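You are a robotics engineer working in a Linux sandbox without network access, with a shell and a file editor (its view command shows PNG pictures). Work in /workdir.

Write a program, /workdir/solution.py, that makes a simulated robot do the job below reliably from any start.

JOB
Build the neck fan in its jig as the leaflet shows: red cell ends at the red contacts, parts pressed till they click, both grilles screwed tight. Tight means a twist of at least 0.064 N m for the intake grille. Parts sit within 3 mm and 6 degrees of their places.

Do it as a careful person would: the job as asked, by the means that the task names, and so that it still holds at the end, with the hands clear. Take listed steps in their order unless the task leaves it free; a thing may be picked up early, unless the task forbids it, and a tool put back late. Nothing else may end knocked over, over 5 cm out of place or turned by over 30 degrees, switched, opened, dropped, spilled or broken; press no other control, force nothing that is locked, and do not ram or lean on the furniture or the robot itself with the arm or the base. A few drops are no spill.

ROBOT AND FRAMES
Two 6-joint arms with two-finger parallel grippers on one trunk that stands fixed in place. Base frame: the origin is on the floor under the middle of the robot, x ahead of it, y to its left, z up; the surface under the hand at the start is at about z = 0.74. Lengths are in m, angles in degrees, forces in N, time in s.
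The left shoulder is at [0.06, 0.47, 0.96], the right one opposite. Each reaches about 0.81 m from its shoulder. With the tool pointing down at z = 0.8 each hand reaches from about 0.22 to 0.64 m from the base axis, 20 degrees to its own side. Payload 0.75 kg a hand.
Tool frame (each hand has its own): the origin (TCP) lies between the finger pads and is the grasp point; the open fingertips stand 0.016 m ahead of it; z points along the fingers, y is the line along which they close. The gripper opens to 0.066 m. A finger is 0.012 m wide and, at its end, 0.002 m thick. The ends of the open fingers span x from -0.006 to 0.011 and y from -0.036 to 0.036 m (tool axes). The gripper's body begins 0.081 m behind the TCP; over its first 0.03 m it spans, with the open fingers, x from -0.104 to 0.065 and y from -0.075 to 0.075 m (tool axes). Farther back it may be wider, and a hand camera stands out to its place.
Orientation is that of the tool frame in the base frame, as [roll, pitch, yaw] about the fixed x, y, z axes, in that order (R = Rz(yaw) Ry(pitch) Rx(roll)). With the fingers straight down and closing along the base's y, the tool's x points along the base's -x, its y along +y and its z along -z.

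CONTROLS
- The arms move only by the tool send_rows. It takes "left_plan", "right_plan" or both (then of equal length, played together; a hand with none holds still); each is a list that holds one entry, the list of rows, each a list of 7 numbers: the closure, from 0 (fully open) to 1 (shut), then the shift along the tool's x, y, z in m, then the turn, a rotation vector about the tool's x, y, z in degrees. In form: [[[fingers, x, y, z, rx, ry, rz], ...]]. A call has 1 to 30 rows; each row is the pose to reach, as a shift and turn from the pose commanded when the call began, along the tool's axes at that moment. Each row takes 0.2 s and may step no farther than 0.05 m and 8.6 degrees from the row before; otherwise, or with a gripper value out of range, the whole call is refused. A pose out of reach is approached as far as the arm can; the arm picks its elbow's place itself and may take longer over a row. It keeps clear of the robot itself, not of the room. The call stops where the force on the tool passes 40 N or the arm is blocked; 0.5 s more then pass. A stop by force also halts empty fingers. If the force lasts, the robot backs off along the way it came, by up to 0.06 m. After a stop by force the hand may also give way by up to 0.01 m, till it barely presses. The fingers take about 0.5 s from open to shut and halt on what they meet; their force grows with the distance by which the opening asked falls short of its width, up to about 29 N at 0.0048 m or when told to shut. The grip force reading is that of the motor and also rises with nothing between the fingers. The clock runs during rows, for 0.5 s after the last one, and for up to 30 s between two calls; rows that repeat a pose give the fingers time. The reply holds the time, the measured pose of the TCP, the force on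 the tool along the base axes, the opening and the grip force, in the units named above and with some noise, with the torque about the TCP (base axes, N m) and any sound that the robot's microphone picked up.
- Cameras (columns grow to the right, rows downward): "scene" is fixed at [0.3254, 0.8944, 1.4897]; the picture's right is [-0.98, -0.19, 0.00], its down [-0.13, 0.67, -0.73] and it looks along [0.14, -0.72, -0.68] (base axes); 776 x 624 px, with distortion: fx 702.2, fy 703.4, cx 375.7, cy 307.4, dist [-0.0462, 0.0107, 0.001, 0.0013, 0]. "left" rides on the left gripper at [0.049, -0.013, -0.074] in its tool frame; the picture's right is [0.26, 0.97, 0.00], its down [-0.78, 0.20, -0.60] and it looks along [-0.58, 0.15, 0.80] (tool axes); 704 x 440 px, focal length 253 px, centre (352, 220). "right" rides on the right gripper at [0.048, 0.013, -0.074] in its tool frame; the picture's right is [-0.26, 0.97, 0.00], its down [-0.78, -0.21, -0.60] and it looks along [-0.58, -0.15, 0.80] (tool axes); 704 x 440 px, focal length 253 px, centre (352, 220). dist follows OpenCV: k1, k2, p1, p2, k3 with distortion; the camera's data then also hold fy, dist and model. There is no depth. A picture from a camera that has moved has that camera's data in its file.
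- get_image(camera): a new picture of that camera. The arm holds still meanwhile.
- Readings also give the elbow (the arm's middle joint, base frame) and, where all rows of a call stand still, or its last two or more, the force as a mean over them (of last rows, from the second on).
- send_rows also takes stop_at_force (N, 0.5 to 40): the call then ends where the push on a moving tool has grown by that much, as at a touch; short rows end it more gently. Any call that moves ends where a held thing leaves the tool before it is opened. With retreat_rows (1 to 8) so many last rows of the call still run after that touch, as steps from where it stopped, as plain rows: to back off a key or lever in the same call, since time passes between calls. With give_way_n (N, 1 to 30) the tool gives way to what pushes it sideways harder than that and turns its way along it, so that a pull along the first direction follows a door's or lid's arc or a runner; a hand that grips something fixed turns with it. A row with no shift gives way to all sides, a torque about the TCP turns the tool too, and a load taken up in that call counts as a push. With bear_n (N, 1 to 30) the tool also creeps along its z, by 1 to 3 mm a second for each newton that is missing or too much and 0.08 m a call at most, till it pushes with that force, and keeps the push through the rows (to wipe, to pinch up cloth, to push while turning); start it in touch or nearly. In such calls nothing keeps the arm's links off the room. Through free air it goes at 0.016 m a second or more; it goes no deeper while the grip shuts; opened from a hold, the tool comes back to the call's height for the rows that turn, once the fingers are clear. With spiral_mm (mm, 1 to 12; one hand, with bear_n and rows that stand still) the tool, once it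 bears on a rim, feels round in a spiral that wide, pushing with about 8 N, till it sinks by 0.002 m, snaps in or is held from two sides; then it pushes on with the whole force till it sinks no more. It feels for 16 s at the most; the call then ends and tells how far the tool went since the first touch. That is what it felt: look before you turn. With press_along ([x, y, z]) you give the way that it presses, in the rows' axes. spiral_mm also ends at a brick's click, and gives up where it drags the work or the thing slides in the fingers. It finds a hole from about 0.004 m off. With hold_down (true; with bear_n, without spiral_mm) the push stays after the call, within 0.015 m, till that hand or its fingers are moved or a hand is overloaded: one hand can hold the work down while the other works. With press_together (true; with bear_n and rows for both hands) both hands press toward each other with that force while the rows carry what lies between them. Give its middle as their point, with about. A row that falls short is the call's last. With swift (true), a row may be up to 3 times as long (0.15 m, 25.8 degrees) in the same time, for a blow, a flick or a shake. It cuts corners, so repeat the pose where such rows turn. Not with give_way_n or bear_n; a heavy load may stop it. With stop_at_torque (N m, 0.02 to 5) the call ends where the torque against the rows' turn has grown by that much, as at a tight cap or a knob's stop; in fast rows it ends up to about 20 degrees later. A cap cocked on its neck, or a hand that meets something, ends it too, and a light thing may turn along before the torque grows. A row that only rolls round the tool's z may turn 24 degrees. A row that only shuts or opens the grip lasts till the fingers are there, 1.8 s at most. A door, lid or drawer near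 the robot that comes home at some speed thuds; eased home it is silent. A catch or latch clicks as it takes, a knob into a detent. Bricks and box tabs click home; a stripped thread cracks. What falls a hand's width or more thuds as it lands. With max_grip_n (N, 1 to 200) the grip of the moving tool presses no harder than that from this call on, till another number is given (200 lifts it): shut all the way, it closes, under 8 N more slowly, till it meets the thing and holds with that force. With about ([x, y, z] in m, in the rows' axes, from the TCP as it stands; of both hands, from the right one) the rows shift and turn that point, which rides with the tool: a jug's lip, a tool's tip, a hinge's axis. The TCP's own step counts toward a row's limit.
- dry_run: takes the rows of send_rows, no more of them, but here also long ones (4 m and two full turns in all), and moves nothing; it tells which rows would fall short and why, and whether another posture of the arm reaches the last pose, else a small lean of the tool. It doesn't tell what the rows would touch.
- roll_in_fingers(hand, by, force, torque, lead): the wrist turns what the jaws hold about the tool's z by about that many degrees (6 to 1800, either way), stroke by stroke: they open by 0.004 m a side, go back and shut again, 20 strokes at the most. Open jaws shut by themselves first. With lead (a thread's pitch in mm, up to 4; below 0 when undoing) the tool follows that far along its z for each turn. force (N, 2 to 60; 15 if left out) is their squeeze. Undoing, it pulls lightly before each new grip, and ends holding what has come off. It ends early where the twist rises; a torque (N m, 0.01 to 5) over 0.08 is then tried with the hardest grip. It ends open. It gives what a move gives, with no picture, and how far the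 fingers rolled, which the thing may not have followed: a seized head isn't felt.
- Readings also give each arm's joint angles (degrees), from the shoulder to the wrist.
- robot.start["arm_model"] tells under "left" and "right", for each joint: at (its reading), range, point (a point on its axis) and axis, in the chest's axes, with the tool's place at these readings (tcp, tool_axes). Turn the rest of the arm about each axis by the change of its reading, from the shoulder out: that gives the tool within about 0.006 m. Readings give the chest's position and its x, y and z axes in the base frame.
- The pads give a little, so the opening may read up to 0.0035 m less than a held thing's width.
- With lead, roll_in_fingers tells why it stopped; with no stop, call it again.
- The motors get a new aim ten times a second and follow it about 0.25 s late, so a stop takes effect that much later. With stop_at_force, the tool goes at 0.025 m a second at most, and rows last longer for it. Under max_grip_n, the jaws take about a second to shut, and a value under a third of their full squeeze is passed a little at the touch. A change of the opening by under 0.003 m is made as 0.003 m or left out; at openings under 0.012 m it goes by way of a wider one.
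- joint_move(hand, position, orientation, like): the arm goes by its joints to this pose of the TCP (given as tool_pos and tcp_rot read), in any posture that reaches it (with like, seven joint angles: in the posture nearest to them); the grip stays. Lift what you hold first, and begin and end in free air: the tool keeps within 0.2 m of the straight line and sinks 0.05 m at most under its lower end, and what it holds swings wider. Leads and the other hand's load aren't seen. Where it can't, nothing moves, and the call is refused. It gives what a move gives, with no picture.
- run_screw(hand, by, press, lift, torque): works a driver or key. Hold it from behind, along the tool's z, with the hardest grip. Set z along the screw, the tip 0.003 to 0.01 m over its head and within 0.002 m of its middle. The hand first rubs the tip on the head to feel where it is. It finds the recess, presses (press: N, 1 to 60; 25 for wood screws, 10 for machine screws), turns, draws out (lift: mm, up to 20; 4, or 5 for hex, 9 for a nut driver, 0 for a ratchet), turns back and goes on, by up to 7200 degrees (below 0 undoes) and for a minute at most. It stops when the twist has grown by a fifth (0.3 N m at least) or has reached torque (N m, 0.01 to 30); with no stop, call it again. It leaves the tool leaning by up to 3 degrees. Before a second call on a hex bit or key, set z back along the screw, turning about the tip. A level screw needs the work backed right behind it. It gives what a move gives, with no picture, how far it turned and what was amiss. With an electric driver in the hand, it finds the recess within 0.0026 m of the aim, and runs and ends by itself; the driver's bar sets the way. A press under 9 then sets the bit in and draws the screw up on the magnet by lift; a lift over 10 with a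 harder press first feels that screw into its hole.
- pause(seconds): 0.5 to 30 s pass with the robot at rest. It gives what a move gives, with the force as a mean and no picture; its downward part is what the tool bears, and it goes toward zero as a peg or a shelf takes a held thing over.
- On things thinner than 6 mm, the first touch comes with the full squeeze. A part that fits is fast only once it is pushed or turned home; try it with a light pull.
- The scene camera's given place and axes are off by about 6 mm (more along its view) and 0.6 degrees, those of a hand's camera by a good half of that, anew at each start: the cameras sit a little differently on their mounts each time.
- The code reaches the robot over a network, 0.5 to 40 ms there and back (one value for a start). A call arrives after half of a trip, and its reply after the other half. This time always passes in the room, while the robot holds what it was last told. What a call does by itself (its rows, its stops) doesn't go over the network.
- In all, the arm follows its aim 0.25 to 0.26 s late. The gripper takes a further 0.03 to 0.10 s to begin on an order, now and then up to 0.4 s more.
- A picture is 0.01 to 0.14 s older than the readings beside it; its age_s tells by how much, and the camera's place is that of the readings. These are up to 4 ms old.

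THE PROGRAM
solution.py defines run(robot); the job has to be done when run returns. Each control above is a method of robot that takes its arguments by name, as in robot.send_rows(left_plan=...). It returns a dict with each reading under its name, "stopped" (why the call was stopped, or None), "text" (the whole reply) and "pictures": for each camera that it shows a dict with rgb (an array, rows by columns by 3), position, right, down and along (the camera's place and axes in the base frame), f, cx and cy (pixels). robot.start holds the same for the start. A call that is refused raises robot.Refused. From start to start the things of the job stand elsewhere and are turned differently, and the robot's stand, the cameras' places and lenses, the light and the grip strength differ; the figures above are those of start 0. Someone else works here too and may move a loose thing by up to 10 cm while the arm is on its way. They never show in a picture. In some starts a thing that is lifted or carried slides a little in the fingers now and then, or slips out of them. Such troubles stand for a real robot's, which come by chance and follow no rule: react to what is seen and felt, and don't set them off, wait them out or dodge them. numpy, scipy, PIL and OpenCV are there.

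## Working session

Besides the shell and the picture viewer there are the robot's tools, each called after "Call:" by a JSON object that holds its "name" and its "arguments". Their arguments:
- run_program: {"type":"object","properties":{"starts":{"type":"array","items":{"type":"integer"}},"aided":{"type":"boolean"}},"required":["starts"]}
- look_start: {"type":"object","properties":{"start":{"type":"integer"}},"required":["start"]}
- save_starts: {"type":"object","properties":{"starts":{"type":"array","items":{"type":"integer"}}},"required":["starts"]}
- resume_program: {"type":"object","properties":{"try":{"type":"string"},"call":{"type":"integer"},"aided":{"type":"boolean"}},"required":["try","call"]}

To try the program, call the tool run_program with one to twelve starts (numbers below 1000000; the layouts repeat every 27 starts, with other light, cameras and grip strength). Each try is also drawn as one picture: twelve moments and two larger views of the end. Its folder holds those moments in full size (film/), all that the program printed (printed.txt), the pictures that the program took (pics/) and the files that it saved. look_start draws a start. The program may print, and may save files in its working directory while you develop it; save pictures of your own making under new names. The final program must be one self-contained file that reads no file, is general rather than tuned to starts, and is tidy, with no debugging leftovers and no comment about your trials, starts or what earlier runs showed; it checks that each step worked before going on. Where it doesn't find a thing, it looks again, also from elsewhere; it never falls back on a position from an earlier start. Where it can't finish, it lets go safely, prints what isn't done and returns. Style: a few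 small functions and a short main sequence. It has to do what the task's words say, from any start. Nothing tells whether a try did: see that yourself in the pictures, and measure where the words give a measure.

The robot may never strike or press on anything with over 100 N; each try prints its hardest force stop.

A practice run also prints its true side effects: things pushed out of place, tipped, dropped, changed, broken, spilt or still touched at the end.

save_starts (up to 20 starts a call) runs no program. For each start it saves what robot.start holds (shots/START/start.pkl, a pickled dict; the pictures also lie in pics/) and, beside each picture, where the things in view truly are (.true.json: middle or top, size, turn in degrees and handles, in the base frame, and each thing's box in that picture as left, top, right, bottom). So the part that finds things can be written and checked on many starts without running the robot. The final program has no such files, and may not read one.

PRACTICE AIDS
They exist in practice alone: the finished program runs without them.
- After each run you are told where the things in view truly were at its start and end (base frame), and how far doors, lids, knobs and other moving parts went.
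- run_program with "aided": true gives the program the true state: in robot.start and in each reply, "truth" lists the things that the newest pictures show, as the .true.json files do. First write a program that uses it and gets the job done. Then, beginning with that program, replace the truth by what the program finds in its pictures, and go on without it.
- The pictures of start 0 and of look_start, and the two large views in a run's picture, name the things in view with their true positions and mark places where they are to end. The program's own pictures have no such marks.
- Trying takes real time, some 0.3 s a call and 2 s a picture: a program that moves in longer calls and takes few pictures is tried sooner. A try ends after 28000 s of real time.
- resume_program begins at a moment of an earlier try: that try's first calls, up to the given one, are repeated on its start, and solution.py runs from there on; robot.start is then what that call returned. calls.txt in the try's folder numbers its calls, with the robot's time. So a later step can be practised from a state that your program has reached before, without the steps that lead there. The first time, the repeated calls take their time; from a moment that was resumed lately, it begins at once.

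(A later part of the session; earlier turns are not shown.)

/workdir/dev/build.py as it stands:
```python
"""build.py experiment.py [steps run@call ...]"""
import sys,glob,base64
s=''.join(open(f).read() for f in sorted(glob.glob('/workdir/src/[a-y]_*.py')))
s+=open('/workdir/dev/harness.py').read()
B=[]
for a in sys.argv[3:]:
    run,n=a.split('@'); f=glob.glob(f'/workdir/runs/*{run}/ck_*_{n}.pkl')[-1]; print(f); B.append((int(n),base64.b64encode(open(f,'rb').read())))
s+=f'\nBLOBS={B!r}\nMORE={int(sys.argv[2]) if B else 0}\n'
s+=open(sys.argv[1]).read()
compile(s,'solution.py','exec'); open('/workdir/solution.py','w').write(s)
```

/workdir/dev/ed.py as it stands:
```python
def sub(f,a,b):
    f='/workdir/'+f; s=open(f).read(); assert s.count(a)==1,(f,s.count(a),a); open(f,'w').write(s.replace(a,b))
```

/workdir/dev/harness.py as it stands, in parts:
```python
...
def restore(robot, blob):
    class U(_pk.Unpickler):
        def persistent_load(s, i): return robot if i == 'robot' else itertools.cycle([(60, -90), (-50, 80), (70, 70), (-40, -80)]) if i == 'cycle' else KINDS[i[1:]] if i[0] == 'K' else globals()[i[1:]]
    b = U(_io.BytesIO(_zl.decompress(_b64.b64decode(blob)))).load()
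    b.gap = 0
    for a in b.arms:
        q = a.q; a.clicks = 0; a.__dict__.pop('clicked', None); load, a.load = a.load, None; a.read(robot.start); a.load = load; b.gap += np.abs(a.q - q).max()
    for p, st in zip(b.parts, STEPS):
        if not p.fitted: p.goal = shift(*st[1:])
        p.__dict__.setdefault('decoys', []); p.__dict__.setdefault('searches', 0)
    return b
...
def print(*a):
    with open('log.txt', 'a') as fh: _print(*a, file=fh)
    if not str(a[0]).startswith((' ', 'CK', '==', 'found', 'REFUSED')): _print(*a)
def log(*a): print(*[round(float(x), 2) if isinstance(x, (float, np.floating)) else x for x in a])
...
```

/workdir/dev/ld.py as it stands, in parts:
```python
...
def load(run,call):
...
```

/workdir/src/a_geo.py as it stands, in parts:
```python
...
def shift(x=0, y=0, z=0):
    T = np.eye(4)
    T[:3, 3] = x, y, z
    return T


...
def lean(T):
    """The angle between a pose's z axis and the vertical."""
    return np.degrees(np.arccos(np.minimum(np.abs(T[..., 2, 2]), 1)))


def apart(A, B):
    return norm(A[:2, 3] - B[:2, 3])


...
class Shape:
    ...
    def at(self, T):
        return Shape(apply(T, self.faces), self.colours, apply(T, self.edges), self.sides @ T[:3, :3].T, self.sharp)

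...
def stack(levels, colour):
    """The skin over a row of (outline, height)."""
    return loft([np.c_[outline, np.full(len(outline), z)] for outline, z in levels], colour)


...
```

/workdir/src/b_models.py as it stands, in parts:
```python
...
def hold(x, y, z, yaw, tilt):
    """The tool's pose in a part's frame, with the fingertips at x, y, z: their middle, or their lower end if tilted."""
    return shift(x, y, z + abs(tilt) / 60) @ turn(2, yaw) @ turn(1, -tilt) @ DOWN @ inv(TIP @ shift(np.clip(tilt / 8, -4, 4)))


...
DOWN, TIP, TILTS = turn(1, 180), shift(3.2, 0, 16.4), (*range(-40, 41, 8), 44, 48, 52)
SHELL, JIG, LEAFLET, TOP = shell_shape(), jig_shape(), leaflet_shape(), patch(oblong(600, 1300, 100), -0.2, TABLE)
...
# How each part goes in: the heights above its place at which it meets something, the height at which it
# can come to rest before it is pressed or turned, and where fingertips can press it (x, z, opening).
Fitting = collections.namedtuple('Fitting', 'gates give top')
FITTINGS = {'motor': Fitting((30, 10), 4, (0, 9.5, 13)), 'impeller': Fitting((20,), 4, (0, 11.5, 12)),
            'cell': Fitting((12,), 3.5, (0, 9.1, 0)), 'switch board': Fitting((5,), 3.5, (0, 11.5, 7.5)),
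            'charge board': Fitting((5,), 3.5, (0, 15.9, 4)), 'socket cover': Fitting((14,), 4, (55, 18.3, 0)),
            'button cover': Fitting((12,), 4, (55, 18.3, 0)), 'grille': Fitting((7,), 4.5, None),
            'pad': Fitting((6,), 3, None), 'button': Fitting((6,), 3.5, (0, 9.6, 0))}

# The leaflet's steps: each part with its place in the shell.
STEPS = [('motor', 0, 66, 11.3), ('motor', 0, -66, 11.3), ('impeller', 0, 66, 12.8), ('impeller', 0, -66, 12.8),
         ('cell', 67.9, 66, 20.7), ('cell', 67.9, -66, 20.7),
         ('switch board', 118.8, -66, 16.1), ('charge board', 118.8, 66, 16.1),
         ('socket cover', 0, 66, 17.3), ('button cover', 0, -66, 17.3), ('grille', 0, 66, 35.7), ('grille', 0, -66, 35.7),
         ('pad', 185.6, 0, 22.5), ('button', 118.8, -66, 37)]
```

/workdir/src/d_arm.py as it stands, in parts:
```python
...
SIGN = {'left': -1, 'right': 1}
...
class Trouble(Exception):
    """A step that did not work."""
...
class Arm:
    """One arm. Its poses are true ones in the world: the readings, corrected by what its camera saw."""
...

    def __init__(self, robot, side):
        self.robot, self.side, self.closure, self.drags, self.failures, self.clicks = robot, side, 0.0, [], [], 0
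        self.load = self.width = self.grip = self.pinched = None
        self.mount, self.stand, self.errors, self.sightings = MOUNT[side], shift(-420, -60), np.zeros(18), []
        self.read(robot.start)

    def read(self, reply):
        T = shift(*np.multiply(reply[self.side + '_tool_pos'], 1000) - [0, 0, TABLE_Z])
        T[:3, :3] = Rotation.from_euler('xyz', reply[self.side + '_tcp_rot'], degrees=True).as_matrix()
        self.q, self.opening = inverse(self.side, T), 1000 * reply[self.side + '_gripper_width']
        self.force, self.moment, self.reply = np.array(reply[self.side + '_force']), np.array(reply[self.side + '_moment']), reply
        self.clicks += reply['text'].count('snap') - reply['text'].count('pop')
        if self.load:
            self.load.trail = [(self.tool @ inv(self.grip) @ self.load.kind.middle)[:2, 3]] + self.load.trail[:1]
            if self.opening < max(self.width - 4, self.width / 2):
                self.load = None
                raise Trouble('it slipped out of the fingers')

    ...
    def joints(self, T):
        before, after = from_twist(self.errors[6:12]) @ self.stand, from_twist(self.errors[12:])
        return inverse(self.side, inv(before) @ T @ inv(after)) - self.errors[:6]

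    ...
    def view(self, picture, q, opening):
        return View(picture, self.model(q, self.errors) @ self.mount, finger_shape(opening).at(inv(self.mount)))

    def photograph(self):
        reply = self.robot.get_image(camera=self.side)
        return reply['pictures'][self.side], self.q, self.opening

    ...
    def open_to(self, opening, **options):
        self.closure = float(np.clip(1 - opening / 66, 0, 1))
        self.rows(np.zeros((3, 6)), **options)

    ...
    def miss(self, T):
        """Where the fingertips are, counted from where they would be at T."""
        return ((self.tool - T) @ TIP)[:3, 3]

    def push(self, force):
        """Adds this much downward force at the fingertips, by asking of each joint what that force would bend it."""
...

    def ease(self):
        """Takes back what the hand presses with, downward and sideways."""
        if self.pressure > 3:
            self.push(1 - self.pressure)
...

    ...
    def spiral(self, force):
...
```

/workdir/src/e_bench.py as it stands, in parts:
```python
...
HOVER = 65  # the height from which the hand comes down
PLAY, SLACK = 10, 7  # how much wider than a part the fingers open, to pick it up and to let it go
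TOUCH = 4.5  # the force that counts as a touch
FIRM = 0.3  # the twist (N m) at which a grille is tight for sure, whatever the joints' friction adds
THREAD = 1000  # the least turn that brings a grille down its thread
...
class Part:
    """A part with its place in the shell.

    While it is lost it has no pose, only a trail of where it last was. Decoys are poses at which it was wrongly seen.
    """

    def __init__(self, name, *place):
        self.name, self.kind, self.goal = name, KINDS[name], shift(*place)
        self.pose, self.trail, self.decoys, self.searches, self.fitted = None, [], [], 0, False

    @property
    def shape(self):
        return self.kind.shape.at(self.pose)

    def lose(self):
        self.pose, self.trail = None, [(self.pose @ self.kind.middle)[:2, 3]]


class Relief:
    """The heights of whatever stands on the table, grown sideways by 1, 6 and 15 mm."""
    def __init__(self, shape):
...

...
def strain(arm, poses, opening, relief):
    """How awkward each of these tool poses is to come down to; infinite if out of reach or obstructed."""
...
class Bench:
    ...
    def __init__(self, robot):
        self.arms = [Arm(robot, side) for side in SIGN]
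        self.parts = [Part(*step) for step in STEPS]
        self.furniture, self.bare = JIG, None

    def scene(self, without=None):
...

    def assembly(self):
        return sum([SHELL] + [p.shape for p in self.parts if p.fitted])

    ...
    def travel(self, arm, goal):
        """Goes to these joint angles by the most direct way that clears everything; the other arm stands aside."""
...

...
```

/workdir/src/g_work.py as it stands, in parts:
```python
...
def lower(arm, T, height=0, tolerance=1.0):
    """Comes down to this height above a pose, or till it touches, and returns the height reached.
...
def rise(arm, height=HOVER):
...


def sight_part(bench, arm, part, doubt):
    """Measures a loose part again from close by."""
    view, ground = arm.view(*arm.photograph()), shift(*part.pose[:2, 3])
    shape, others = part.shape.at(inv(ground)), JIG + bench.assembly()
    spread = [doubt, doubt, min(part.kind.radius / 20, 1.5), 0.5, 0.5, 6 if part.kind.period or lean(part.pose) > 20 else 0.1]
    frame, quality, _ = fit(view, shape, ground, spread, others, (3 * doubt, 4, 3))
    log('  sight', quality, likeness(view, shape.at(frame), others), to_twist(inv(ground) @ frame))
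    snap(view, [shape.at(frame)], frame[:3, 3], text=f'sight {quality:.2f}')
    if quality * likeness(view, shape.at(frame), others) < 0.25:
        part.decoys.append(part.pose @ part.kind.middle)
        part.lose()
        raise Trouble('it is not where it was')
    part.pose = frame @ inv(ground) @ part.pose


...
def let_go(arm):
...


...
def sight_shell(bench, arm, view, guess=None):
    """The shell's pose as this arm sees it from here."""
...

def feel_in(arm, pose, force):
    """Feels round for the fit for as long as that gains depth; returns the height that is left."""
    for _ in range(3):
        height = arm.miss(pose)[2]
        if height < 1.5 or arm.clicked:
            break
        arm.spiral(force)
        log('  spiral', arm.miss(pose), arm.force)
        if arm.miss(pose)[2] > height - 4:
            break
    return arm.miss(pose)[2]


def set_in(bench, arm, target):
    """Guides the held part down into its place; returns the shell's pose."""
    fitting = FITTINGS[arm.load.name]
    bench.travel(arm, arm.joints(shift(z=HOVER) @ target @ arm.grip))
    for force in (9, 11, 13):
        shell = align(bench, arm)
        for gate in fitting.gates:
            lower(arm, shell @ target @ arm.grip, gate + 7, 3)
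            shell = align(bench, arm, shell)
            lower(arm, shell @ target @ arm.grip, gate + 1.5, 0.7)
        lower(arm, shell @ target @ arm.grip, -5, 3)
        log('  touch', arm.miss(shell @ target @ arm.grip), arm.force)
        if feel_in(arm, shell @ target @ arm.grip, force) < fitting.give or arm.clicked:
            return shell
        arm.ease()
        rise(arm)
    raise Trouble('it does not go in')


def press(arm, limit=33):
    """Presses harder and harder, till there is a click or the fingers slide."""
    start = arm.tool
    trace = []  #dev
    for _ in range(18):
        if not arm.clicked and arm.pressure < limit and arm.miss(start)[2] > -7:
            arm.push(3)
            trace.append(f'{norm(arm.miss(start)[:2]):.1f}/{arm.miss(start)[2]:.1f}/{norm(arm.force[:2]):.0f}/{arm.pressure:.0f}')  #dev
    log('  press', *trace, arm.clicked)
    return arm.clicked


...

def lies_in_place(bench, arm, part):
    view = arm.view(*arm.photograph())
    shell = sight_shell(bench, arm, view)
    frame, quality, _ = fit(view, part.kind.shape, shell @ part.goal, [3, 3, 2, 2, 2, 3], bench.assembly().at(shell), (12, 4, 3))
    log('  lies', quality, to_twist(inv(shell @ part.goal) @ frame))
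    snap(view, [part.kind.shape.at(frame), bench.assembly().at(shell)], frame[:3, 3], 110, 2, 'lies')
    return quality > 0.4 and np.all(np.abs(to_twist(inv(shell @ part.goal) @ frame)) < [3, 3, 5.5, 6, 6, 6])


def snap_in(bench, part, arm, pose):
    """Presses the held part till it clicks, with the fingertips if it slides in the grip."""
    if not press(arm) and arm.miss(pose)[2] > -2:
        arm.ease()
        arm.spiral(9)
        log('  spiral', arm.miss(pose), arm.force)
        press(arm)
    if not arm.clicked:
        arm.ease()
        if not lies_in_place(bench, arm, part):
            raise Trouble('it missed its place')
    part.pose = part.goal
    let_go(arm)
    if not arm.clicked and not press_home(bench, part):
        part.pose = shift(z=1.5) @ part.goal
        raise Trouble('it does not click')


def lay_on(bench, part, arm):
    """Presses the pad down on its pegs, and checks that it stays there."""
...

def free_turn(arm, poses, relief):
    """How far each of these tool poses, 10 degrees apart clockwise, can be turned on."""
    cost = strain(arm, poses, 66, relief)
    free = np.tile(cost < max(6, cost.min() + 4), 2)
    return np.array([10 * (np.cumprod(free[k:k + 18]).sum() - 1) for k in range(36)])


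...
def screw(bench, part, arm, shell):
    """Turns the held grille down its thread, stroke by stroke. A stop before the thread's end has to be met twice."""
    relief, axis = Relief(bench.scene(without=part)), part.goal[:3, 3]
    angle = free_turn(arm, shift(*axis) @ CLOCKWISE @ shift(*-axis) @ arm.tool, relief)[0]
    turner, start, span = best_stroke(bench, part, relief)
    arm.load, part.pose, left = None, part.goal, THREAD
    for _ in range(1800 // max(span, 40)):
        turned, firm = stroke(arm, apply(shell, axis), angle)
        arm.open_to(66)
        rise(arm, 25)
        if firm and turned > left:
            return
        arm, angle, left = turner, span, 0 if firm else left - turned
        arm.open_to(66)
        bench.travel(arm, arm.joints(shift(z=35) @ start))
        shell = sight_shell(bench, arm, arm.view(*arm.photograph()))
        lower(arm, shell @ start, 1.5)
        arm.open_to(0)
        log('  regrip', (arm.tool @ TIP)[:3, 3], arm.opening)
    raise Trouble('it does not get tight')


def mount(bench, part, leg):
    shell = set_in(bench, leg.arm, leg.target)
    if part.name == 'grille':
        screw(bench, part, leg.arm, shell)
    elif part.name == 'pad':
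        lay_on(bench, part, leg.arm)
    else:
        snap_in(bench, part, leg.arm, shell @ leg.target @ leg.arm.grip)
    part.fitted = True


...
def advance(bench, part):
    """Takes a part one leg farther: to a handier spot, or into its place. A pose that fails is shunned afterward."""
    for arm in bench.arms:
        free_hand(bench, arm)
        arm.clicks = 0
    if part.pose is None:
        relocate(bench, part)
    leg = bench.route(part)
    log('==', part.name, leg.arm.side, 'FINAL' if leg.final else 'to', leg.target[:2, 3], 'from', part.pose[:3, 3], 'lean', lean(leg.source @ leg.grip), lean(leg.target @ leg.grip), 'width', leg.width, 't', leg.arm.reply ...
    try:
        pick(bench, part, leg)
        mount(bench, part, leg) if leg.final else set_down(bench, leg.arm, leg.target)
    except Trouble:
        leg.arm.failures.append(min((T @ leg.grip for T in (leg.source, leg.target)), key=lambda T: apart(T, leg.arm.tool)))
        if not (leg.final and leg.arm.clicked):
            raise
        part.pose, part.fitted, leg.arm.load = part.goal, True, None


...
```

```bash
cd /workdir; cp -r src /tmp/src_bak5; cat dev/ed.py; cat > /tmp/e1.py <<'E'
import sys; sys.path.insert(0,'/workdir/dev')
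from ed import sub
import os; os.chdir('/workdir')
sub('src/b_models.py', '''# can come to rest before it is pressed or turned, and where fingertips can press it (x, z, opening).
Fitting = collections.namedtuple('Fitting', 'gates give top')
FITTINGS = {'motor': Fitting((30, 10), 4, (0, 9.5, 13)), 'impeller': Fitting((20,), 4, (0, 11.5, 12)),
            'cell': Fitting((12,), 3.5, (0, 9.1, 0)), 'switch board': Fitting((5,), 3.5, (0, 11.5, 7.5)),
            'charge board': Fitting((5,), 3.5, (0, 15.9, 4)), 'socket cover': Fitting((14,), 4, (55, 18.3, 0)),
            'button cover': Fitting((12,), 4, (55, 18.3, 0)), 'grille': Fitting((7,), 4.5, None),
            'pad': Fitting((6,), 3, None), 'button': Fitting((6,), 3.5, (0, 9.6, 0))}
''', '''# can come to rest before it is pressed or turned, and where fingertips can press it (x, y, z, opening).
Fitting = collections.namedtuple('Fitting', 'gates give tops')
FITTINGS = {
    'motor': Fitting((30, 10), 4, [(0, 0, 9.5, 13)]),
    'impeller': Fitting((20,), 4, [(0, 0, 11.5, 12)]),
    'cell': Fitting((12,), 3.5, [(0, 0, 9.1, 0)]),
    'switch board': Fitting((5,), 3.5, [(0, 0, 11.5, 7.5), (0, 0, 25.6, 0)]),
    'charge board': Fitting((5,), 3.5, [(0, 0, 15.9, 4)]),
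    'socket cover': Fitting((14,), 4, [(55, 0, 18.3, 0)]),
    'button cover': Fitting((12,), 4, [(55, 0, 18.3, 0)]),
    'grille': Fitting((7,), 4.5, []),
    'pad': Fitting((6,), 3, [(-5, 0, 13.5, 0), (-13, 30, 13.5, 0), (-13, -30, 13.5, 0)]),
    'button': Fitting((6,), 3.5, [(0, 0, 9.6, 0)]),
}
''')
sub('src/d_arm.py', '''    def __init__(self, robot, side):
        self.robot, self.side, self.closure, self.drags, self.failures, self.clicks = robot, side, 0.0, [], [], 0
''', '''    def __init__(self, robot, side, sounds):
        self.robot, self.side, self.sounds, self.closure, self.drags, self.failures = robot, side, sounds, 0.0, [], []
''')
sub('src/d_arm.py', '''        self.clicks += reply['text'].count('snap') - reply['text'].count('pop')
''', '''        self.sounds.update({sound: reply['text'].count(sound) for sound in ('snap', 'pop')})
''')
sub('src/d_arm.py', '''    @property
    def clicked(self):
        """Whether more has snapped home than popped out since the count was reset."""
        return self.clicks > 0

''', '')
sub('src/e_bench.py', '''        self.arms = [Arm(robot, side) for side in SIGN]
        self.parts = [Part(*step) for step in STEPS]
        self.furniture, self.bare = JIG, None
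''', '''        self.sounds = collections.Counter()
        self.arms = [Arm(robot, side, self.sounds) for side in SIGN]
        self.parts = [Part(*step) for step in STEPS]
        self.furniture, self.bare = JIG, None

    @property
    def clicked(self):
        """Whether the part that is being fitted has clicked home, and all that popped out has clicked again."""
        return self.sounds['snap'] - self.sounds['pop'] > sum(p.fitted and p.name != 'grille' for p in self.parts)
''')
sub('src/e_bench.py', "for p in self.parts if p.fitted])", "for p in self.parts if p.pose is p.goal])")
g='src/g_work.py'
sub(g, "def feel_in(arm, pose, force):", "def feel_in(bench, arm, pose, force):")
sub(g, "if height < 1.5 or arm.clicked:", "if height < 1.5 or bench.clicked:")
sub(g, "if feel_in(arm, shell @ target @ arm.grip, force) < fitting.give or arm.clicked:", "if feel_in(bench, arm, shell @ target @ arm.grip, force) < fitting.give or bench.clicked:")
s=open(g).read()
a=s.index('def press(arm, limit=33):'); b=s.index('def lies_in_place')
s=s[:a]+'''def press(bench, arm):
    """Presses harder and harder, till there is a click or the fingers slide."""
    start = arm.tool
    trace = []  #dev
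    for _ in range(18):
        if not bench.clicked and arm.pressure < PUSH and arm.miss(start)[2] > -7:
            arm.push(3)
            trace.append(f'{norm(arm.miss(start)[:2]):.1f}/{arm.miss(start)[2]:.1f}/{norm(arm.force[:2]):.0f}/{arm.pressure:.0f}')  #dev
    log('  press', *trace, bench.clicked)
    return bench.clicked


def press_on(bench, part, x, y, z, opening):
    """Presses with the fingertips on a point of a part that lies in its place, if a hand can get there."""
    poses = part.goal @ np.array([hold(x, y, z + 1, yaw, tilt) for yaw in range(0, 360, 15) for tilt in TILTS])
    costs = np.array([strain(arm, poses, opening, Relief(bench.scene(without=part))) for arm in bench.arms])
    if costs.min() == np.inf:
        return
    side, best = np.unravel_index(costs.argmin(), costs.shape)
    arm, pose = bench.arms[side], poses[best]
    bench.travel(arm, arm.joints(shift(z=HOVER) @ pose))
    shell = sight_shell(bench, arm, arm.view(*arm.photograph()))
    arm.open_to(opening)
    lower(arm, shell @ pose, 8)
    if lower(arm, shell @ pose, -6, 2) < 7:
        log('  on', part.name, x, y, z, arm.side, lean(pose), arm.miss(shell @ pose))
        press(bench, arm)
    arm.ease()
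    rise(arm)


def press_home(bench, part):
    """Presses a part till it clicks. If something was heard to pop out, the parts around it are pressed as well."""
    around = sorted((other for other in bench.parts if other.fitted and bench.sounds['pop']), key=lambda other: apart(other.goal, part.goal))
    for each in [part, *around]:
        for top in FITTINGS[each.name].tops:
            if not bench.clicked:
                press_on(bench, each, *top)
    return bench.clicked


'''+s[b:]
a=s.index('def snap_in'); b=s.index('def free_turn')
s=s[:a]+'''def snap_in(bench, part, arm, pose):
    """Presses the held part till it clicks, with the fingertips if it slides in the grip."""
    if not press(bench, arm) and arm.miss(pose)[2] > -2:
        arm.ease()
        arm.spiral(9)
        log('  spiral', arm.miss(pose), arm.force)
        press(bench, arm)
    if not bench.clicked:
        arm.ease()
        if not lies_in_place(bench, arm, part):
            raise Trouble('it missed its place')
    part.pose = part.goal
    let_go(arm)
    if not press_home(bench, part):
        part.pose = shift(z=1.5) @ part.goal
        raise Trouble('it does not click')


'''+s[b:]
open(g,'w').write(s)
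sub(g, "arm.load, part.pose, left = None, part.goal, THREAD", "arm.load, part.pose, left = None, shift(z=1.5) @ part.goal, THREAD")
sub(g, '''    elif part.name == 'pad':
        lay_on(bench, part, leg.arm)
''', '')
sub(g, "    part.fitted = True\n", "    part.pose, part.fitted = part.goal, True\n")
sub(g, "        arm.clicks = 0\n", "")
sub(g, "if not (leg.final and leg.arm.clicked):", "if not (leg.final and bench.clicked):")
sub('src/e_bench.py', "TOUCH = 4.5  # the force that counts as a touch\n", "TOUCH, PUSH = 4.5, 33  # the force that counts as a touch, and the hardest push\n")
E
python /tmp/e1.py; grep -n "clicked\|clicks" src/*.py | cut -c1-140
```

```text
def sub(f,a,b):
    f='/workdir/'+f; s=open(f).read(); assert s.count(a)==1,(f,s.count(a),a); open(f,'w').write(s.replace(a,b))
src/e_bench.py:92:    def clicked(self):
src/e_bench.py:93:        """Whether the part that is being fitted has clicked home, and all that popped out has clicked again."""
src/g_work.py:141:        if height < 1.5 or bench.clicked:
src/g_work.py:162:        if feel_in(bench, arm, shell @ target @ arm.grip, force) < fitting.give or bench.clicked:
src/g_work.py:174:        if not bench.clicked and arm.pressure < PUSH and arm.miss(start)[2] > -7:
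src/g_work.py:177:    log('  press', *trace, bench.clicked)
src/g_work.py:178:    return bench.clicked
src/g_work.py:201:    """Presses a part till it clicks. If something was heard to pop out, the parts around it are pressed as well."""
src/g_work.py:205:            if not bench.clicked:
src/g_work.py:207:    return bench.clicked
src/g_work.py:220:    """Presses the held part till it clicks, with the fingertips if it slides in the grip."""
src/g_work.py:226:    if not bench.clicked:
src/g_work.py:314:        if not (leg.final and bench.clicked):
```

```bash
cd /workdir; cat > /tmp/e2.py <<'E'
import sys; sys.path.insert(0,'/workdir/dev')
from ed import sub
sub('src/e_bench.py', '''    def assembly(self):
        return sum([SHELL] + [p.shape for p in self.parts if p.pose is p.goal])''', '''    def assembly(self, without=None):
        return sum([SHELL] + [p.shape for p in self.parts if p.pose is p.goal and p is not without])''')
g='src/g_work.py'
sub(g, "shape, others = part.shape.at(inv(ground)), JIG + bench.assembly()", "shape, others = part.shape.at(inv(ground)), JIG + bench.assembly(without=part)")
sub(g, '''        part.pose = shift(z=1.5) @ part.goal
        raise Trouble('it does not click')''', '''        raise Trouble('it does not click')''')
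sub('dev/harness.py', '''        q = a.q; a.clicks = 0; a.__dict__.pop('clicked', None); load''', '''        q = a.q; a.sounds = collections.Counter(); load''')
sub('dev/harness.py', '''    for p, st in zip(b.parts, STEPS):''', '''    if not hasattr(b, 'sounds'): b.sounds = collections.Counter(snap=sum(p.fitted and p.name != 'grille' for p in b.parts))
    for a in b.arms: a.sounds = b.sounds
    for p, st in zip(b.parts, STEPS):''')
E
python /tmp/e2.py; ls shots | tr '\n' ' '; ls shots/0/pics; python - <<'E'
import json
print(json.dumps(json.load(open('/workdir/shots/0/pics/000_scene.true.json')))[:2500])
E
```

```text
0 1 10 11 12 13 14 15 16 17 18 19 2 20 21 22 23 24 25 26 27 28 29 3 4 5 6 7 8 9 000_left.json
000_left.png
000_left.true.json
000_right.json
000_right.png
000_right.true.json
000_scene.json
000_scene.png
000_scene.true.json
{"time_s": 0.0, "things": [{"name": "blower motor", "centre": [0.441, -0.098, 0.745], "size": [0.022, 0.022, 0.01], "yaw": -173.0, "tilt": 0, "foot_top_z": [0.74, 0.75], "box": [412, 222, 425, 234]}, {"name": "white impeller", "centre": [0.315, 0.046, 0.749], "size": [0.044, 0.044, 0.019], "yaw": -104.0, "tilt": 0, "foot_top_z": [0.74, 0.758], "box": [470, 274, 500, 301]}, {"name": "purple cell", "centre": [0.327, 0.411, 0.754], "size": [0.018, 0.065, 0.018], "yaw": -107.0, "tilt": 8, "foot_top_z": [0.744, 0.765], "box": [425, 465, 481, 501]}, {"name": "charge board", "centre": [0.444, -0.025, 0.748], "size": [0.023, 0.019, 0.016], "yaw": -7.0, "tilt": 0, "foot_top_z": [0.74, 0.756], "box": [402, 246, 418, 260]}, {"name": "socket cover", "centre": [0.564, 0.391, 0.749], "size": [0.062, 0.171, 0.019], "yaw": -77.0, "tilt": 0, "foot_top_z": [0.74, 0.759], "box": [199, 418, 337, 466]}, {"name": "intake grille", "centre": [0.558, -0.009,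 0.745], "size": [0.048, 0.048, 0.01], "yaw": -96.0, "tilt": 0, "foot_top_z": [0.74, 0.75], "box": [327, 241, 356, 263]}, {"name": "blower motor", "centre": [0.385, -0.108, 0.745], "size": [0.022, 0.022, 0.01], "yaw": -4.0, "tilt": 0, "foot_top_z": [0.74, 0.75], "box": [445, 221, 457, 233]}, {"name": "white impeller", "centre": [0.281, -0.102, 0.749], "size": [0.044, 0.044, 0.019], "yaw": -135.0, "tilt": 0, "foot_top_z": [0.74, 0.758], "box": [497, 222, 525, 246]}, {"name": "purple cell", "centre": [0.314, 0.369, 0.754], "size": [0.018, 0.065, 0.018], "yaw": -107.0, "tilt": 8, "foot_top_z": [0.744, 0.765], "box": [440, 439, 494, 473]}, {"name": "switch board", "centre": [0.361, 0.133, 0.749], "size": [0.023, 0.019, 0.026], "yaw": 45.0, "tilt": 90, "foot_top_z": [0.74, 0.759], "box": [444, 317, 462, 335]}, {"name": "button cover", "centre": [0.583, 0.501, 0.749], "size": [0.062, 0.171, 0.019], "yaw": 90.0, "tilt": 0, "foot_top_z": [0.74, 0.759], "box": [153, 482, 298, 547]}, {"name": "intake grille", "centre": [0.575, -0.114, 0.745], "size": [0.048, 0.048, 0.01], "yaw": -137.0, "tilt": 0, "foot_top_z": [0.74, 0.75], "box": [332, 205, 359, 225]}, {"name": "orange button", "centre": [0.351, -0.057, 0.745], "size": [0.014, 0.014, 0.01], "yaw": 125.0, "tilt": 0, "foot_top_z": [0.74, 0.75], "box": [463, 243, 472, 253]}, {"name": "neck pad", "centre": [0.665, -0.091, 0.747], "size": [0.148, 0.059, 0.014], "yaw": 89.0, "tilt": 0, "foot_top_z": [0.74, 0.754], "box": [267, 188, 311, 242]}, {"name": "neck fan shell", "centre": [0.503, 0.1
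```

```bash
cd /workdir; ls runs/003_start0/pics runs/003_start0 | head -60; ls pics | head; python - <<'E'
import cv2,numpy as np,glob
ims=[]
for s in range(27):
    im=cv2.imread(f'/workdir/shots/{s}/pics/000_scene.png'); ims.append(cv2.resize(im[80:520,0:520],(260,220)))
M=np.vstack([np.hstack(ims[k:k+7]+[np.zeros_like(ims[0])]*(7-len(ims[k:k+7]))) for k in range(0,27,7)])
cv2.imwrite('/workdir/v/a.png',M)
E
```

```text
runs/003_start0:
calls.txt
film
film.png
pics
printed.txt
solution.py

runs/003_start0/pics:
000_left.json
000_left.png
000_right.json
000_right.png
000_scene.json
000_scene.png
002_left.json
002_left.png
004_left.json
004_left.png
006_left.json
006_left.png
009_left.json
009_left.png
011_left.json
011_left.png
013_left.json
013_left.png
015_left.json
015_left.png
019_left.json
019_left.png
021_left.json
021_left.png
023_left.json
023_left.png
025_left.json
025_left.png
028_left.json
028_left.png
029_scene.json
029_scene.png
```

View /workdir/v/a.png

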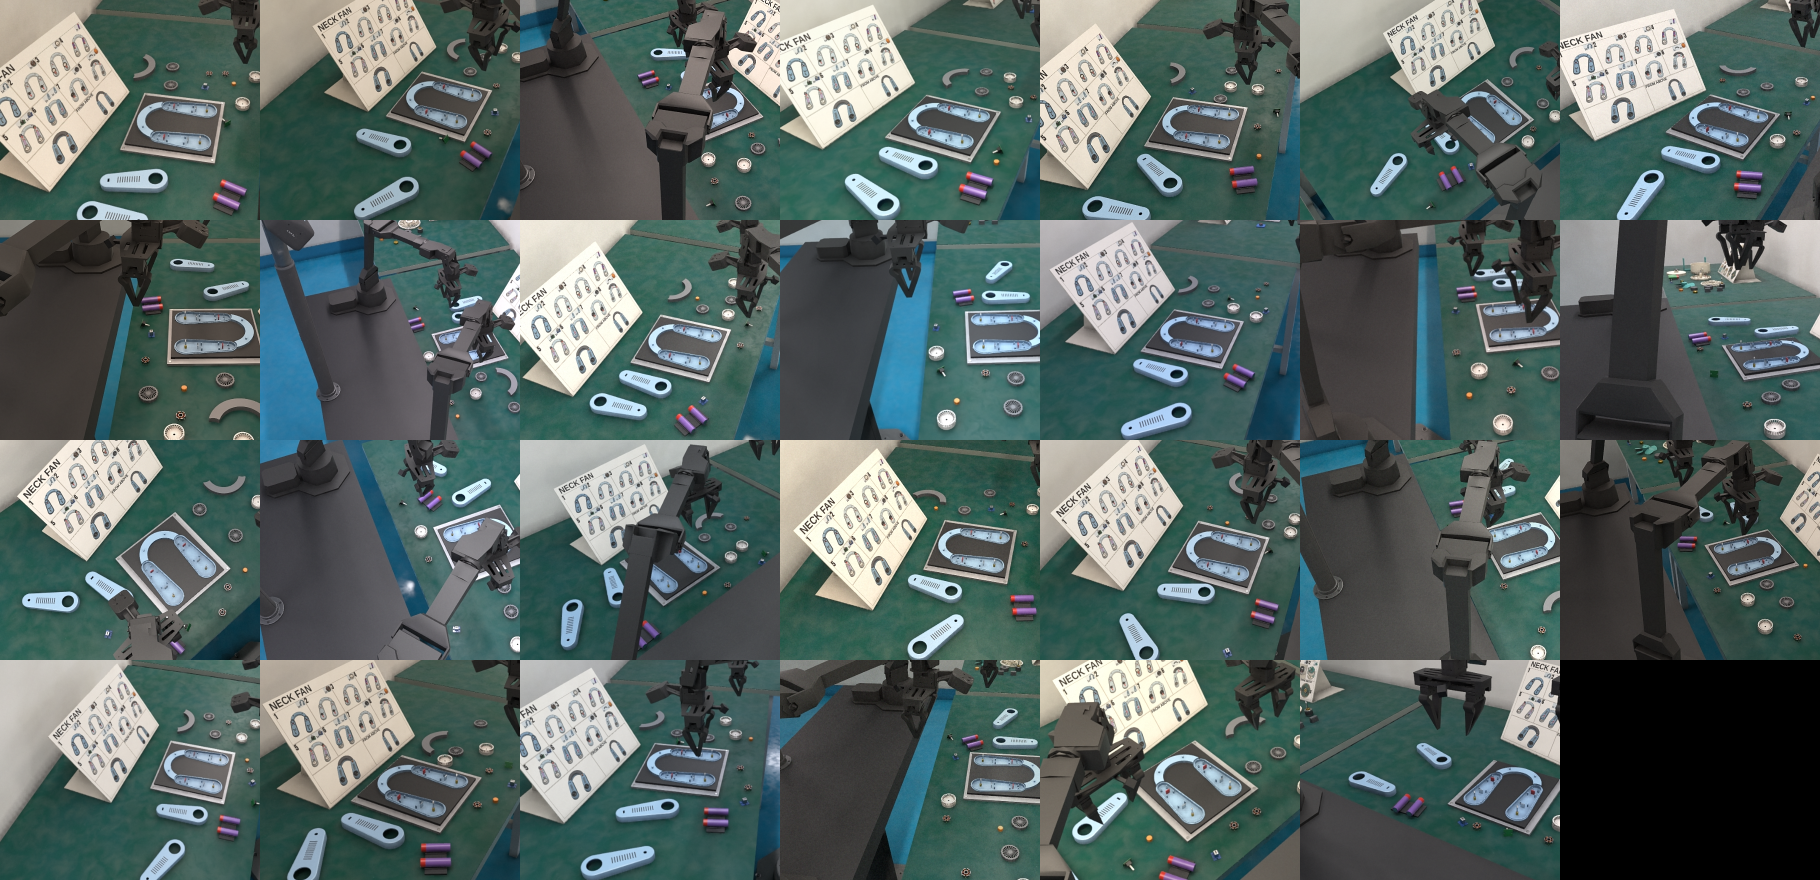

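```bash
cd /workdir; python - <<'E'
import cv2,numpy as np,glob
F=sorted(glob.glob('/workdir/runs/003_start0/pics/*_left.png'))[1:]
ims=[cv2.resize(cv2.imread(f),(469,293)) for f in F]
for im,f in zip(ims,F): cv2.putText(im,f[-12:-9],(5,20),0,.7,(0,255,255),2)
M=np.vstack([np.hstack(ims[k:k+3]+[np.zeros_like(ims[0])]*(3-len(ims[k:k+3]))) for k in range(0,len(ims),3)])
cv2.imwrite('/workdir/v/a.png',M)
E
```

```text
(no output)
```

View /workdir/v/a.png

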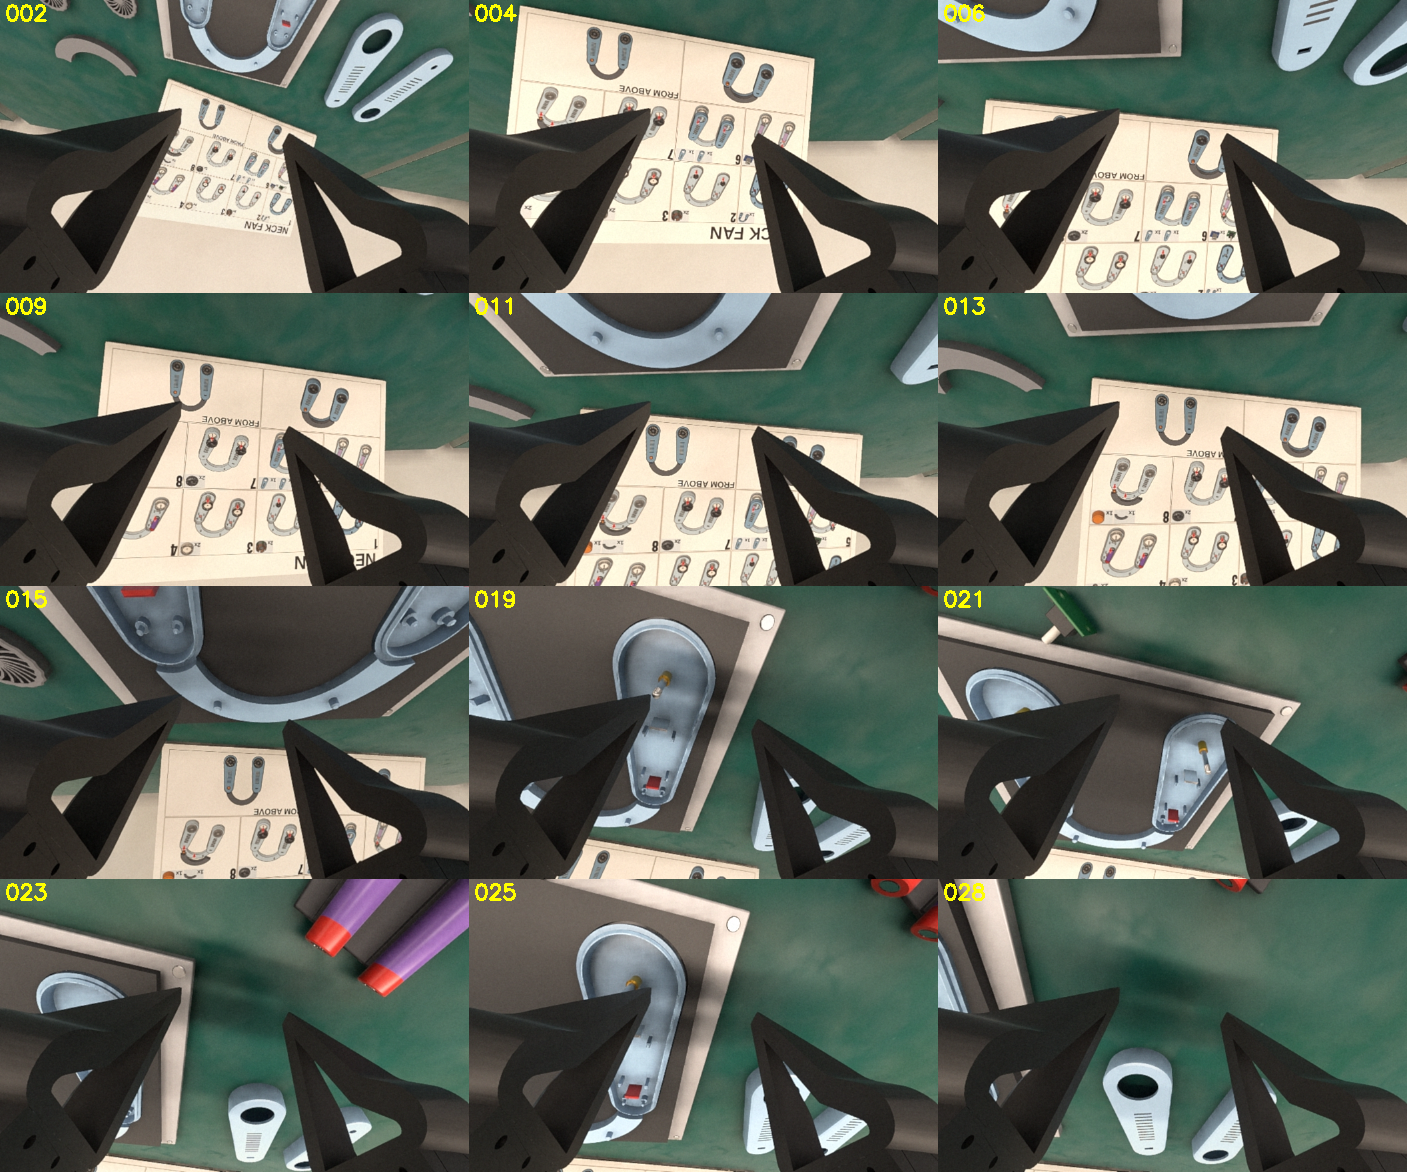

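```bash
cd /workdir; python - <<'E'
import cv2,numpy as np,json
out=[]
for s in range(27):
    im=cv2.imread(f'/workdir/shots/{s}/pics/000_scene.png').astype(np.float32); j=json.load(open(f'/workdir/shots/{s}/pics/000_scene.json')); T=json.load(open(f'/workdir/shots/{s}/pics/000_scene.true.json'))['things']
    if s==0: print(j)
    L=[t for t in T if 'leaflet' in t['name']]
    print(s,[(t['centre'],t['yaw'],t['size'],t['box']) for t in L])
E
python - <<'E'
import pickle
L=pickle.load(open('/workdir/dev/leaflets.pkl','rb')); print(type(L), len(L)); print(list(L.items())[:2] if isinstance(L,dict) else L[:2])
E
```

```text
{'position': [0.3254, 0.8944, 1.4897], 'right': [-0.9827, -0.1851, 0.0], 'down': [-0.1264, 0.6708, -0.7308], 'along': [0.1353, -0.7181, -0.6826], 'f': 702.2, 'cx': 375.7, 'cy': 307.4, 'fy': 703.4, 'dist': [-0.0462, 0.0107, 0.001, 0.0013, 0], 'model': 'radial', 'age_s': 0.049}
0 []
1 []
2 []
3 []
4 []
5 []
6 []
7 []
8 [([0.715, 0.107, 0.873], -83.0, [0.42, 0.193, 0.265], [465, 153, 654, 381])]
9 []
10 []
11 []
12 []
13 []
14 []
15 []
16 []
17 []
18 []
19 []
20 []
21 []
22 []
23 []
24 []
25 []
26 []
<class 'dict'> 27
[(0, array([[ 9.84196150e-01,  1.77074121e-01,  1.64134929e-03,
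         3.23181720e+02],
       [-1.77074585e-01,  9.84197425e-01,  1.41212037e-04,
         7.45342656e+01],
       [-1.59040674e-03, -4.29621588e-04,  9.99998643e-01,
         4.90901359e-01],
       [ 0.00000000e+00,  0.00000000e+00,  0.00000000e+00,
         1.00000000e+00]])), (1, array([[ 9.96896259e-01,  7.86609411e-02,  3.21010691e-03,
         2.66875855e+02],
       [-7.86543138e-02,  9.96899651e-01, -2.14119117e-03,
        -8.82489063e+01],
       [-3.36858257e-03,  1.88205671e-03,  9.99992555e-01,
         8.96352626e-01],
       [ 0.00000000e+00,  0.00000000e+00,  0.00000000e+00,
         1.00000000e+00]]))]
```

```bash
cd /workdir; python - <<'E'
import cv2,numpy as np,json,pickle
L=pickle.load(open('/workdir/dev/leaflets.pkl','rb')); out=[]
for s in range(27):
    im=cv2.imread(f'/workdir/shots/{s}/pics/000_scene.png'); j=json.load(open(f'/workdir/shots/{s}/pics/000_scene.json')); T=json.load(open(f'/workdir/shots/{s}/pics/000_scene.true.json'))['things']
    S=[t for t in T if 'shell' in t['name']]
    if not S: continue
    o=np.array(S[0]['centre'])*1000-[83.5,0,25]
    ys,zs=np.meshgrid(np.linspace(20,-230,250),np.linspace(190,-10,220))
    P=np.stack([zs/2,ys,zs,np.ones_like(ys)],-1)@L[s].T; P=(P[...,:3]+o)/1000-j['position']
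    C=P@np.array([j['right'],j['down'],j['along']]).T; x=C[...,:2]/C[...,2:]; r2=(x**2).sum(-1,keepdims=True); d=j.get('dist',[0,0]); x=x*(1+d[0]*r2+d[1]*r2*r2)
    uv=(x*j['f']+[j['cx'],j['cy']]).astype(np.float32); w=cv2.remap(im,uv,None,cv2.INTER_CUBIC)
    if (w.mean(2)>130).mean()>.45:
        cv2.putText(w,str(s),(3,215),0,.7,(0,0,255),2); out.append(w)
M=np.vstack([np.hstack(out[k:k+6]+[np.zeros_like(out[0])]*(6-len(out[k:k+6]))) for k in range(0,len(out),6)])
h=cv2.cvtColor(M,cv2.COLOR_BGR2HSV).astype(np.float32); h[...,1]=np.clip(h[...,1]*1.8-30,0,255); M=cv2.cvtColor(h.astype(np.uint8),cv2.COLOR_HSV2BGR)
cv2.imwrite('/workdir/v/a.png',cv2.resize(M,None,fx=1.25,fy=1.25,interpolation=cv2.INTER_CUBIC))
E
```

```text
(no output)
```

View /workdir/v/a.png

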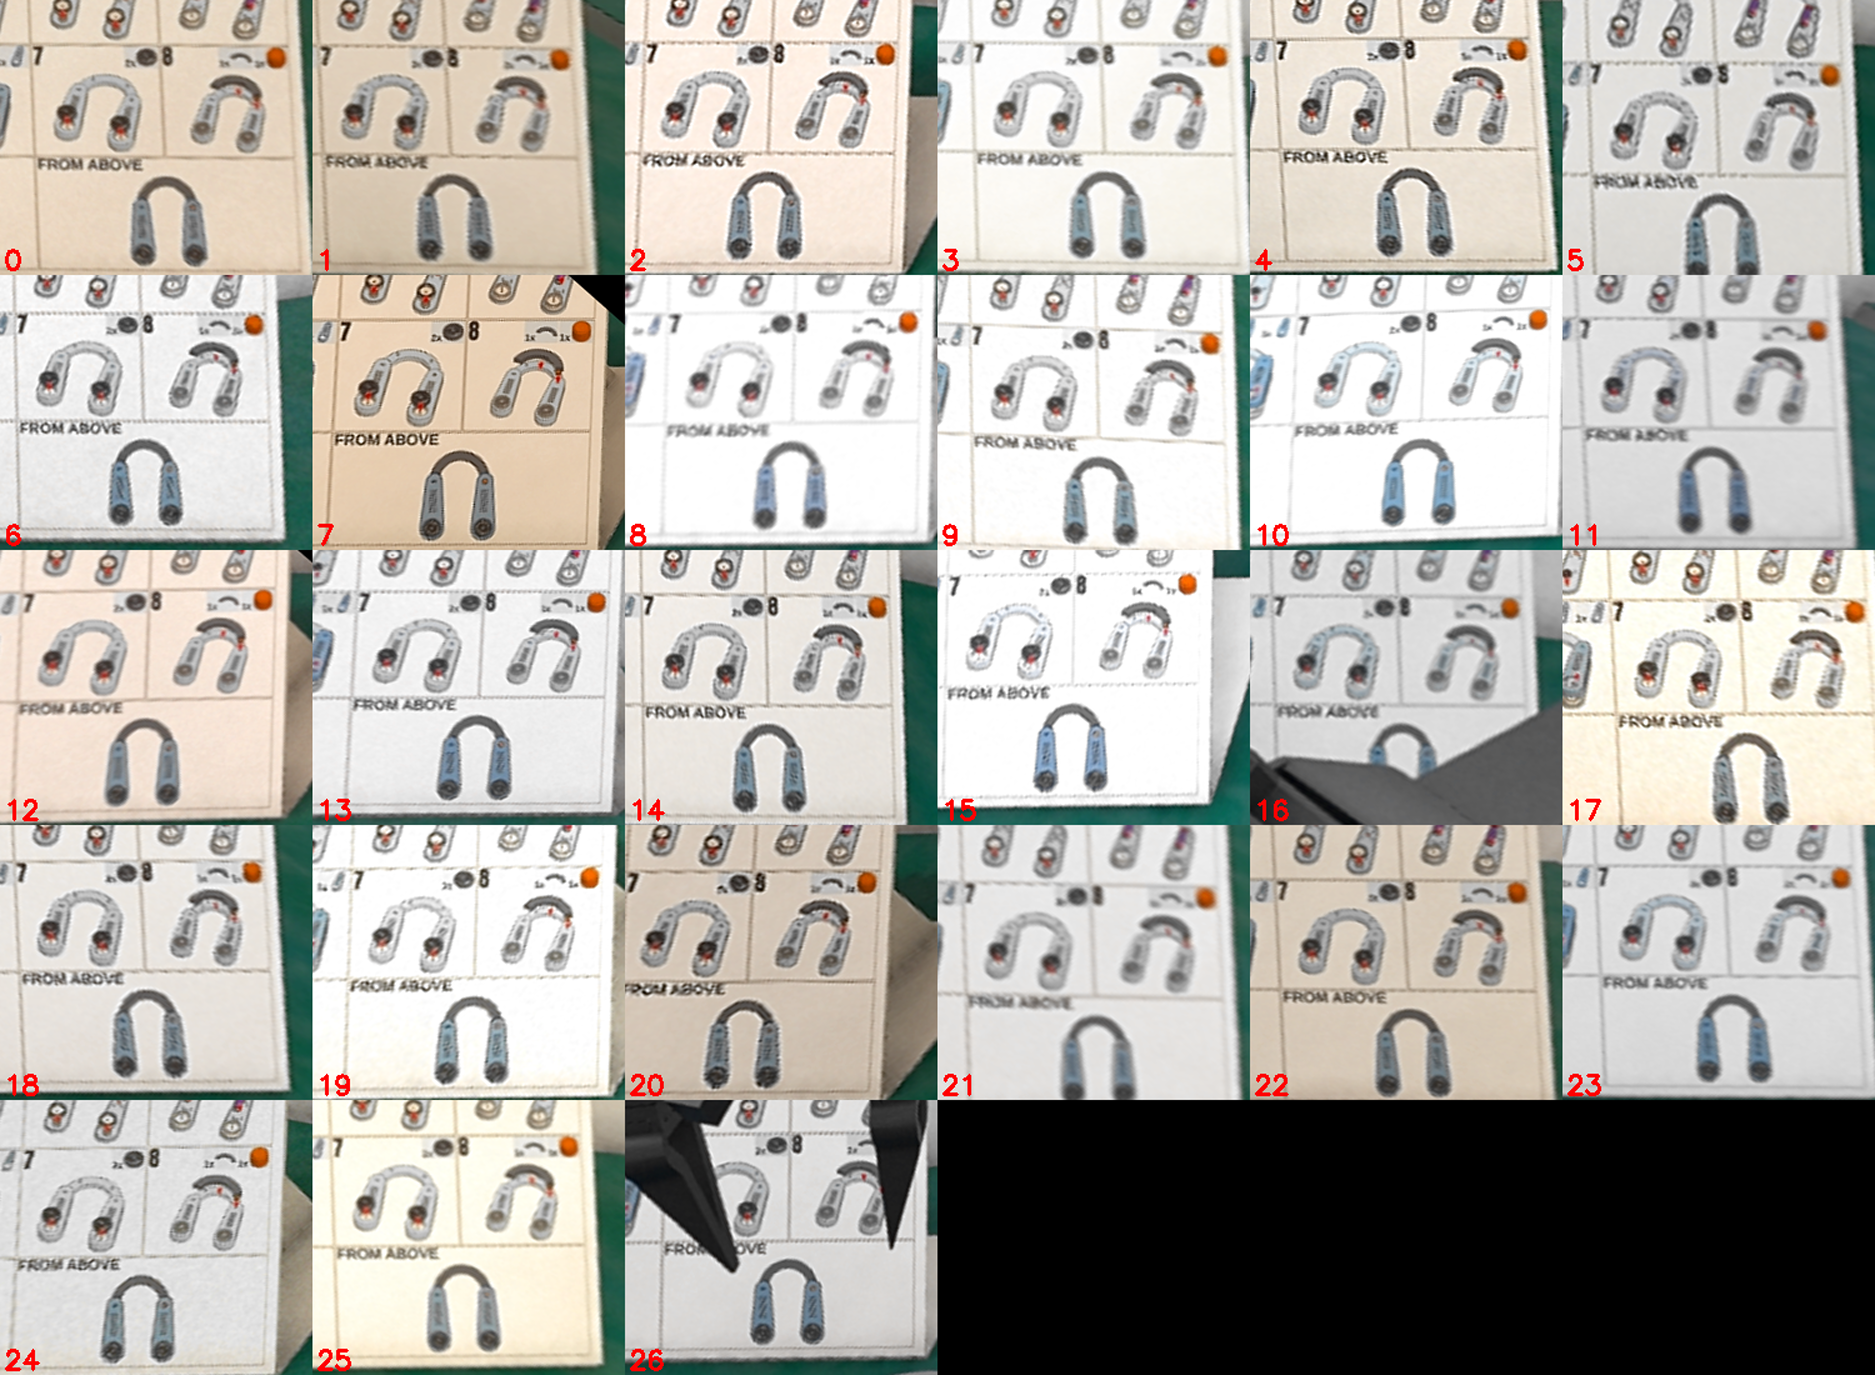

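```bash
cd /workdir/dev; python build.py empty.py 1 045_start138@846
```

```text
/workdir/runs/045_start138/ck_09_846.pkl
```

Call:
{"name": "resume_program", "arguments": {"try": "045_start138", "call": 846, "aided": true}}

```text
start 138: the program ran to its end; ended at 1362 s after 153 calls; force stops 2, the hardest at 40 N; side effects: none; picture: runs/047_start138/film.png
truly, at the start (base frame, m): blower motor middle [0.435, -0.263, 0.745], turned 158.0 degrees; white impeller middle [0.391, -0.175, 0.749], turned -76.0 degrees; purple cell middle [0.374, 0.242, 0.754], turned -89.0 degrees; charge board middle [0.33, -0.105, 0.748], turned -72.0 degrees; socket cover middle [0.571, 0.208, 0.749], turned -93.0 degrees; intake grille middle [0.52, -0.198, 0.745], turned -75.0 degrees; blower motor middle [0.347, -0.231, 0.745], turned -94.0 degrees; white impeller middle [0.458, -0.325, 0.749], turned 17.0 degrees; purple cell middle [0.375, 0.198, 0.754], turned -89.0 degrees; switch board middle [0.372, 0.075, 0.746], turned 128.0 degrees; button cover middle [0.591, 0.342, 0.749], turned -107.0 degrees; intake grille middle [0.555, -0.338, 0.745], turned -82.0 degrees; orange button middle [0.359, 0.117, 0.745], turned -9.0 degrees; neck pad middle [0.655, -0.255, 0.747], turned -100.0 degrees; cell cradle middle [0.375, 0.221, 0.744], turned -89.0 degrees; neck fan shell middle [0.553, 0.02, 0.765], turned -90.0 degrees
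truly, at the end (base frame, m): blower motor middle [0.471, -0.047, 0.756], turned -174.0 degrees; white impeller middle [0.47, 0.085, 0.762], turned 38.0 degrees; purple cell middle [0.538, 0.085, 0.761], turned -89.0 degrees; charge board middle [0.589, 0.086, 0.764], turned 90.0 degrees; socket cover middle [0.525, 0.085, 0.767], turned -90.0 degrees; intake grille middle [0.52, -0.198, 0.745], turned -75.0 degrees; blower motor middle [0.47, 0.085, 0.756], turned -124.0 degrees; white impeller middle [0.471, -0.047, 0.762], turned 95.0 degrees; purple cell middle [0.539, -0.046, 0.76], turned -90.0 degrees; switch board middle [0.59, -0.046, 0.769], turned 90.0 degrees; button cover middle [0.525, -0.047, 0.767], turned -90.0 degrees; intake grille middle [0.555, -0.338, 0.745], turned -82.0 degrees; orange button middle [0.359, 0.117, 0.745], turned -9.0 degrees; neck pad middle [0.655, -0.255, 0.747], turned -100.0 degrees; cell cradle middle [0.375, 0.22, 0.744], turned -89.0 degrees
resumed 846 0.7624163135421025
undone ['grille', 'grille', 'pad', 'button']
wall 287 cpu 4
```

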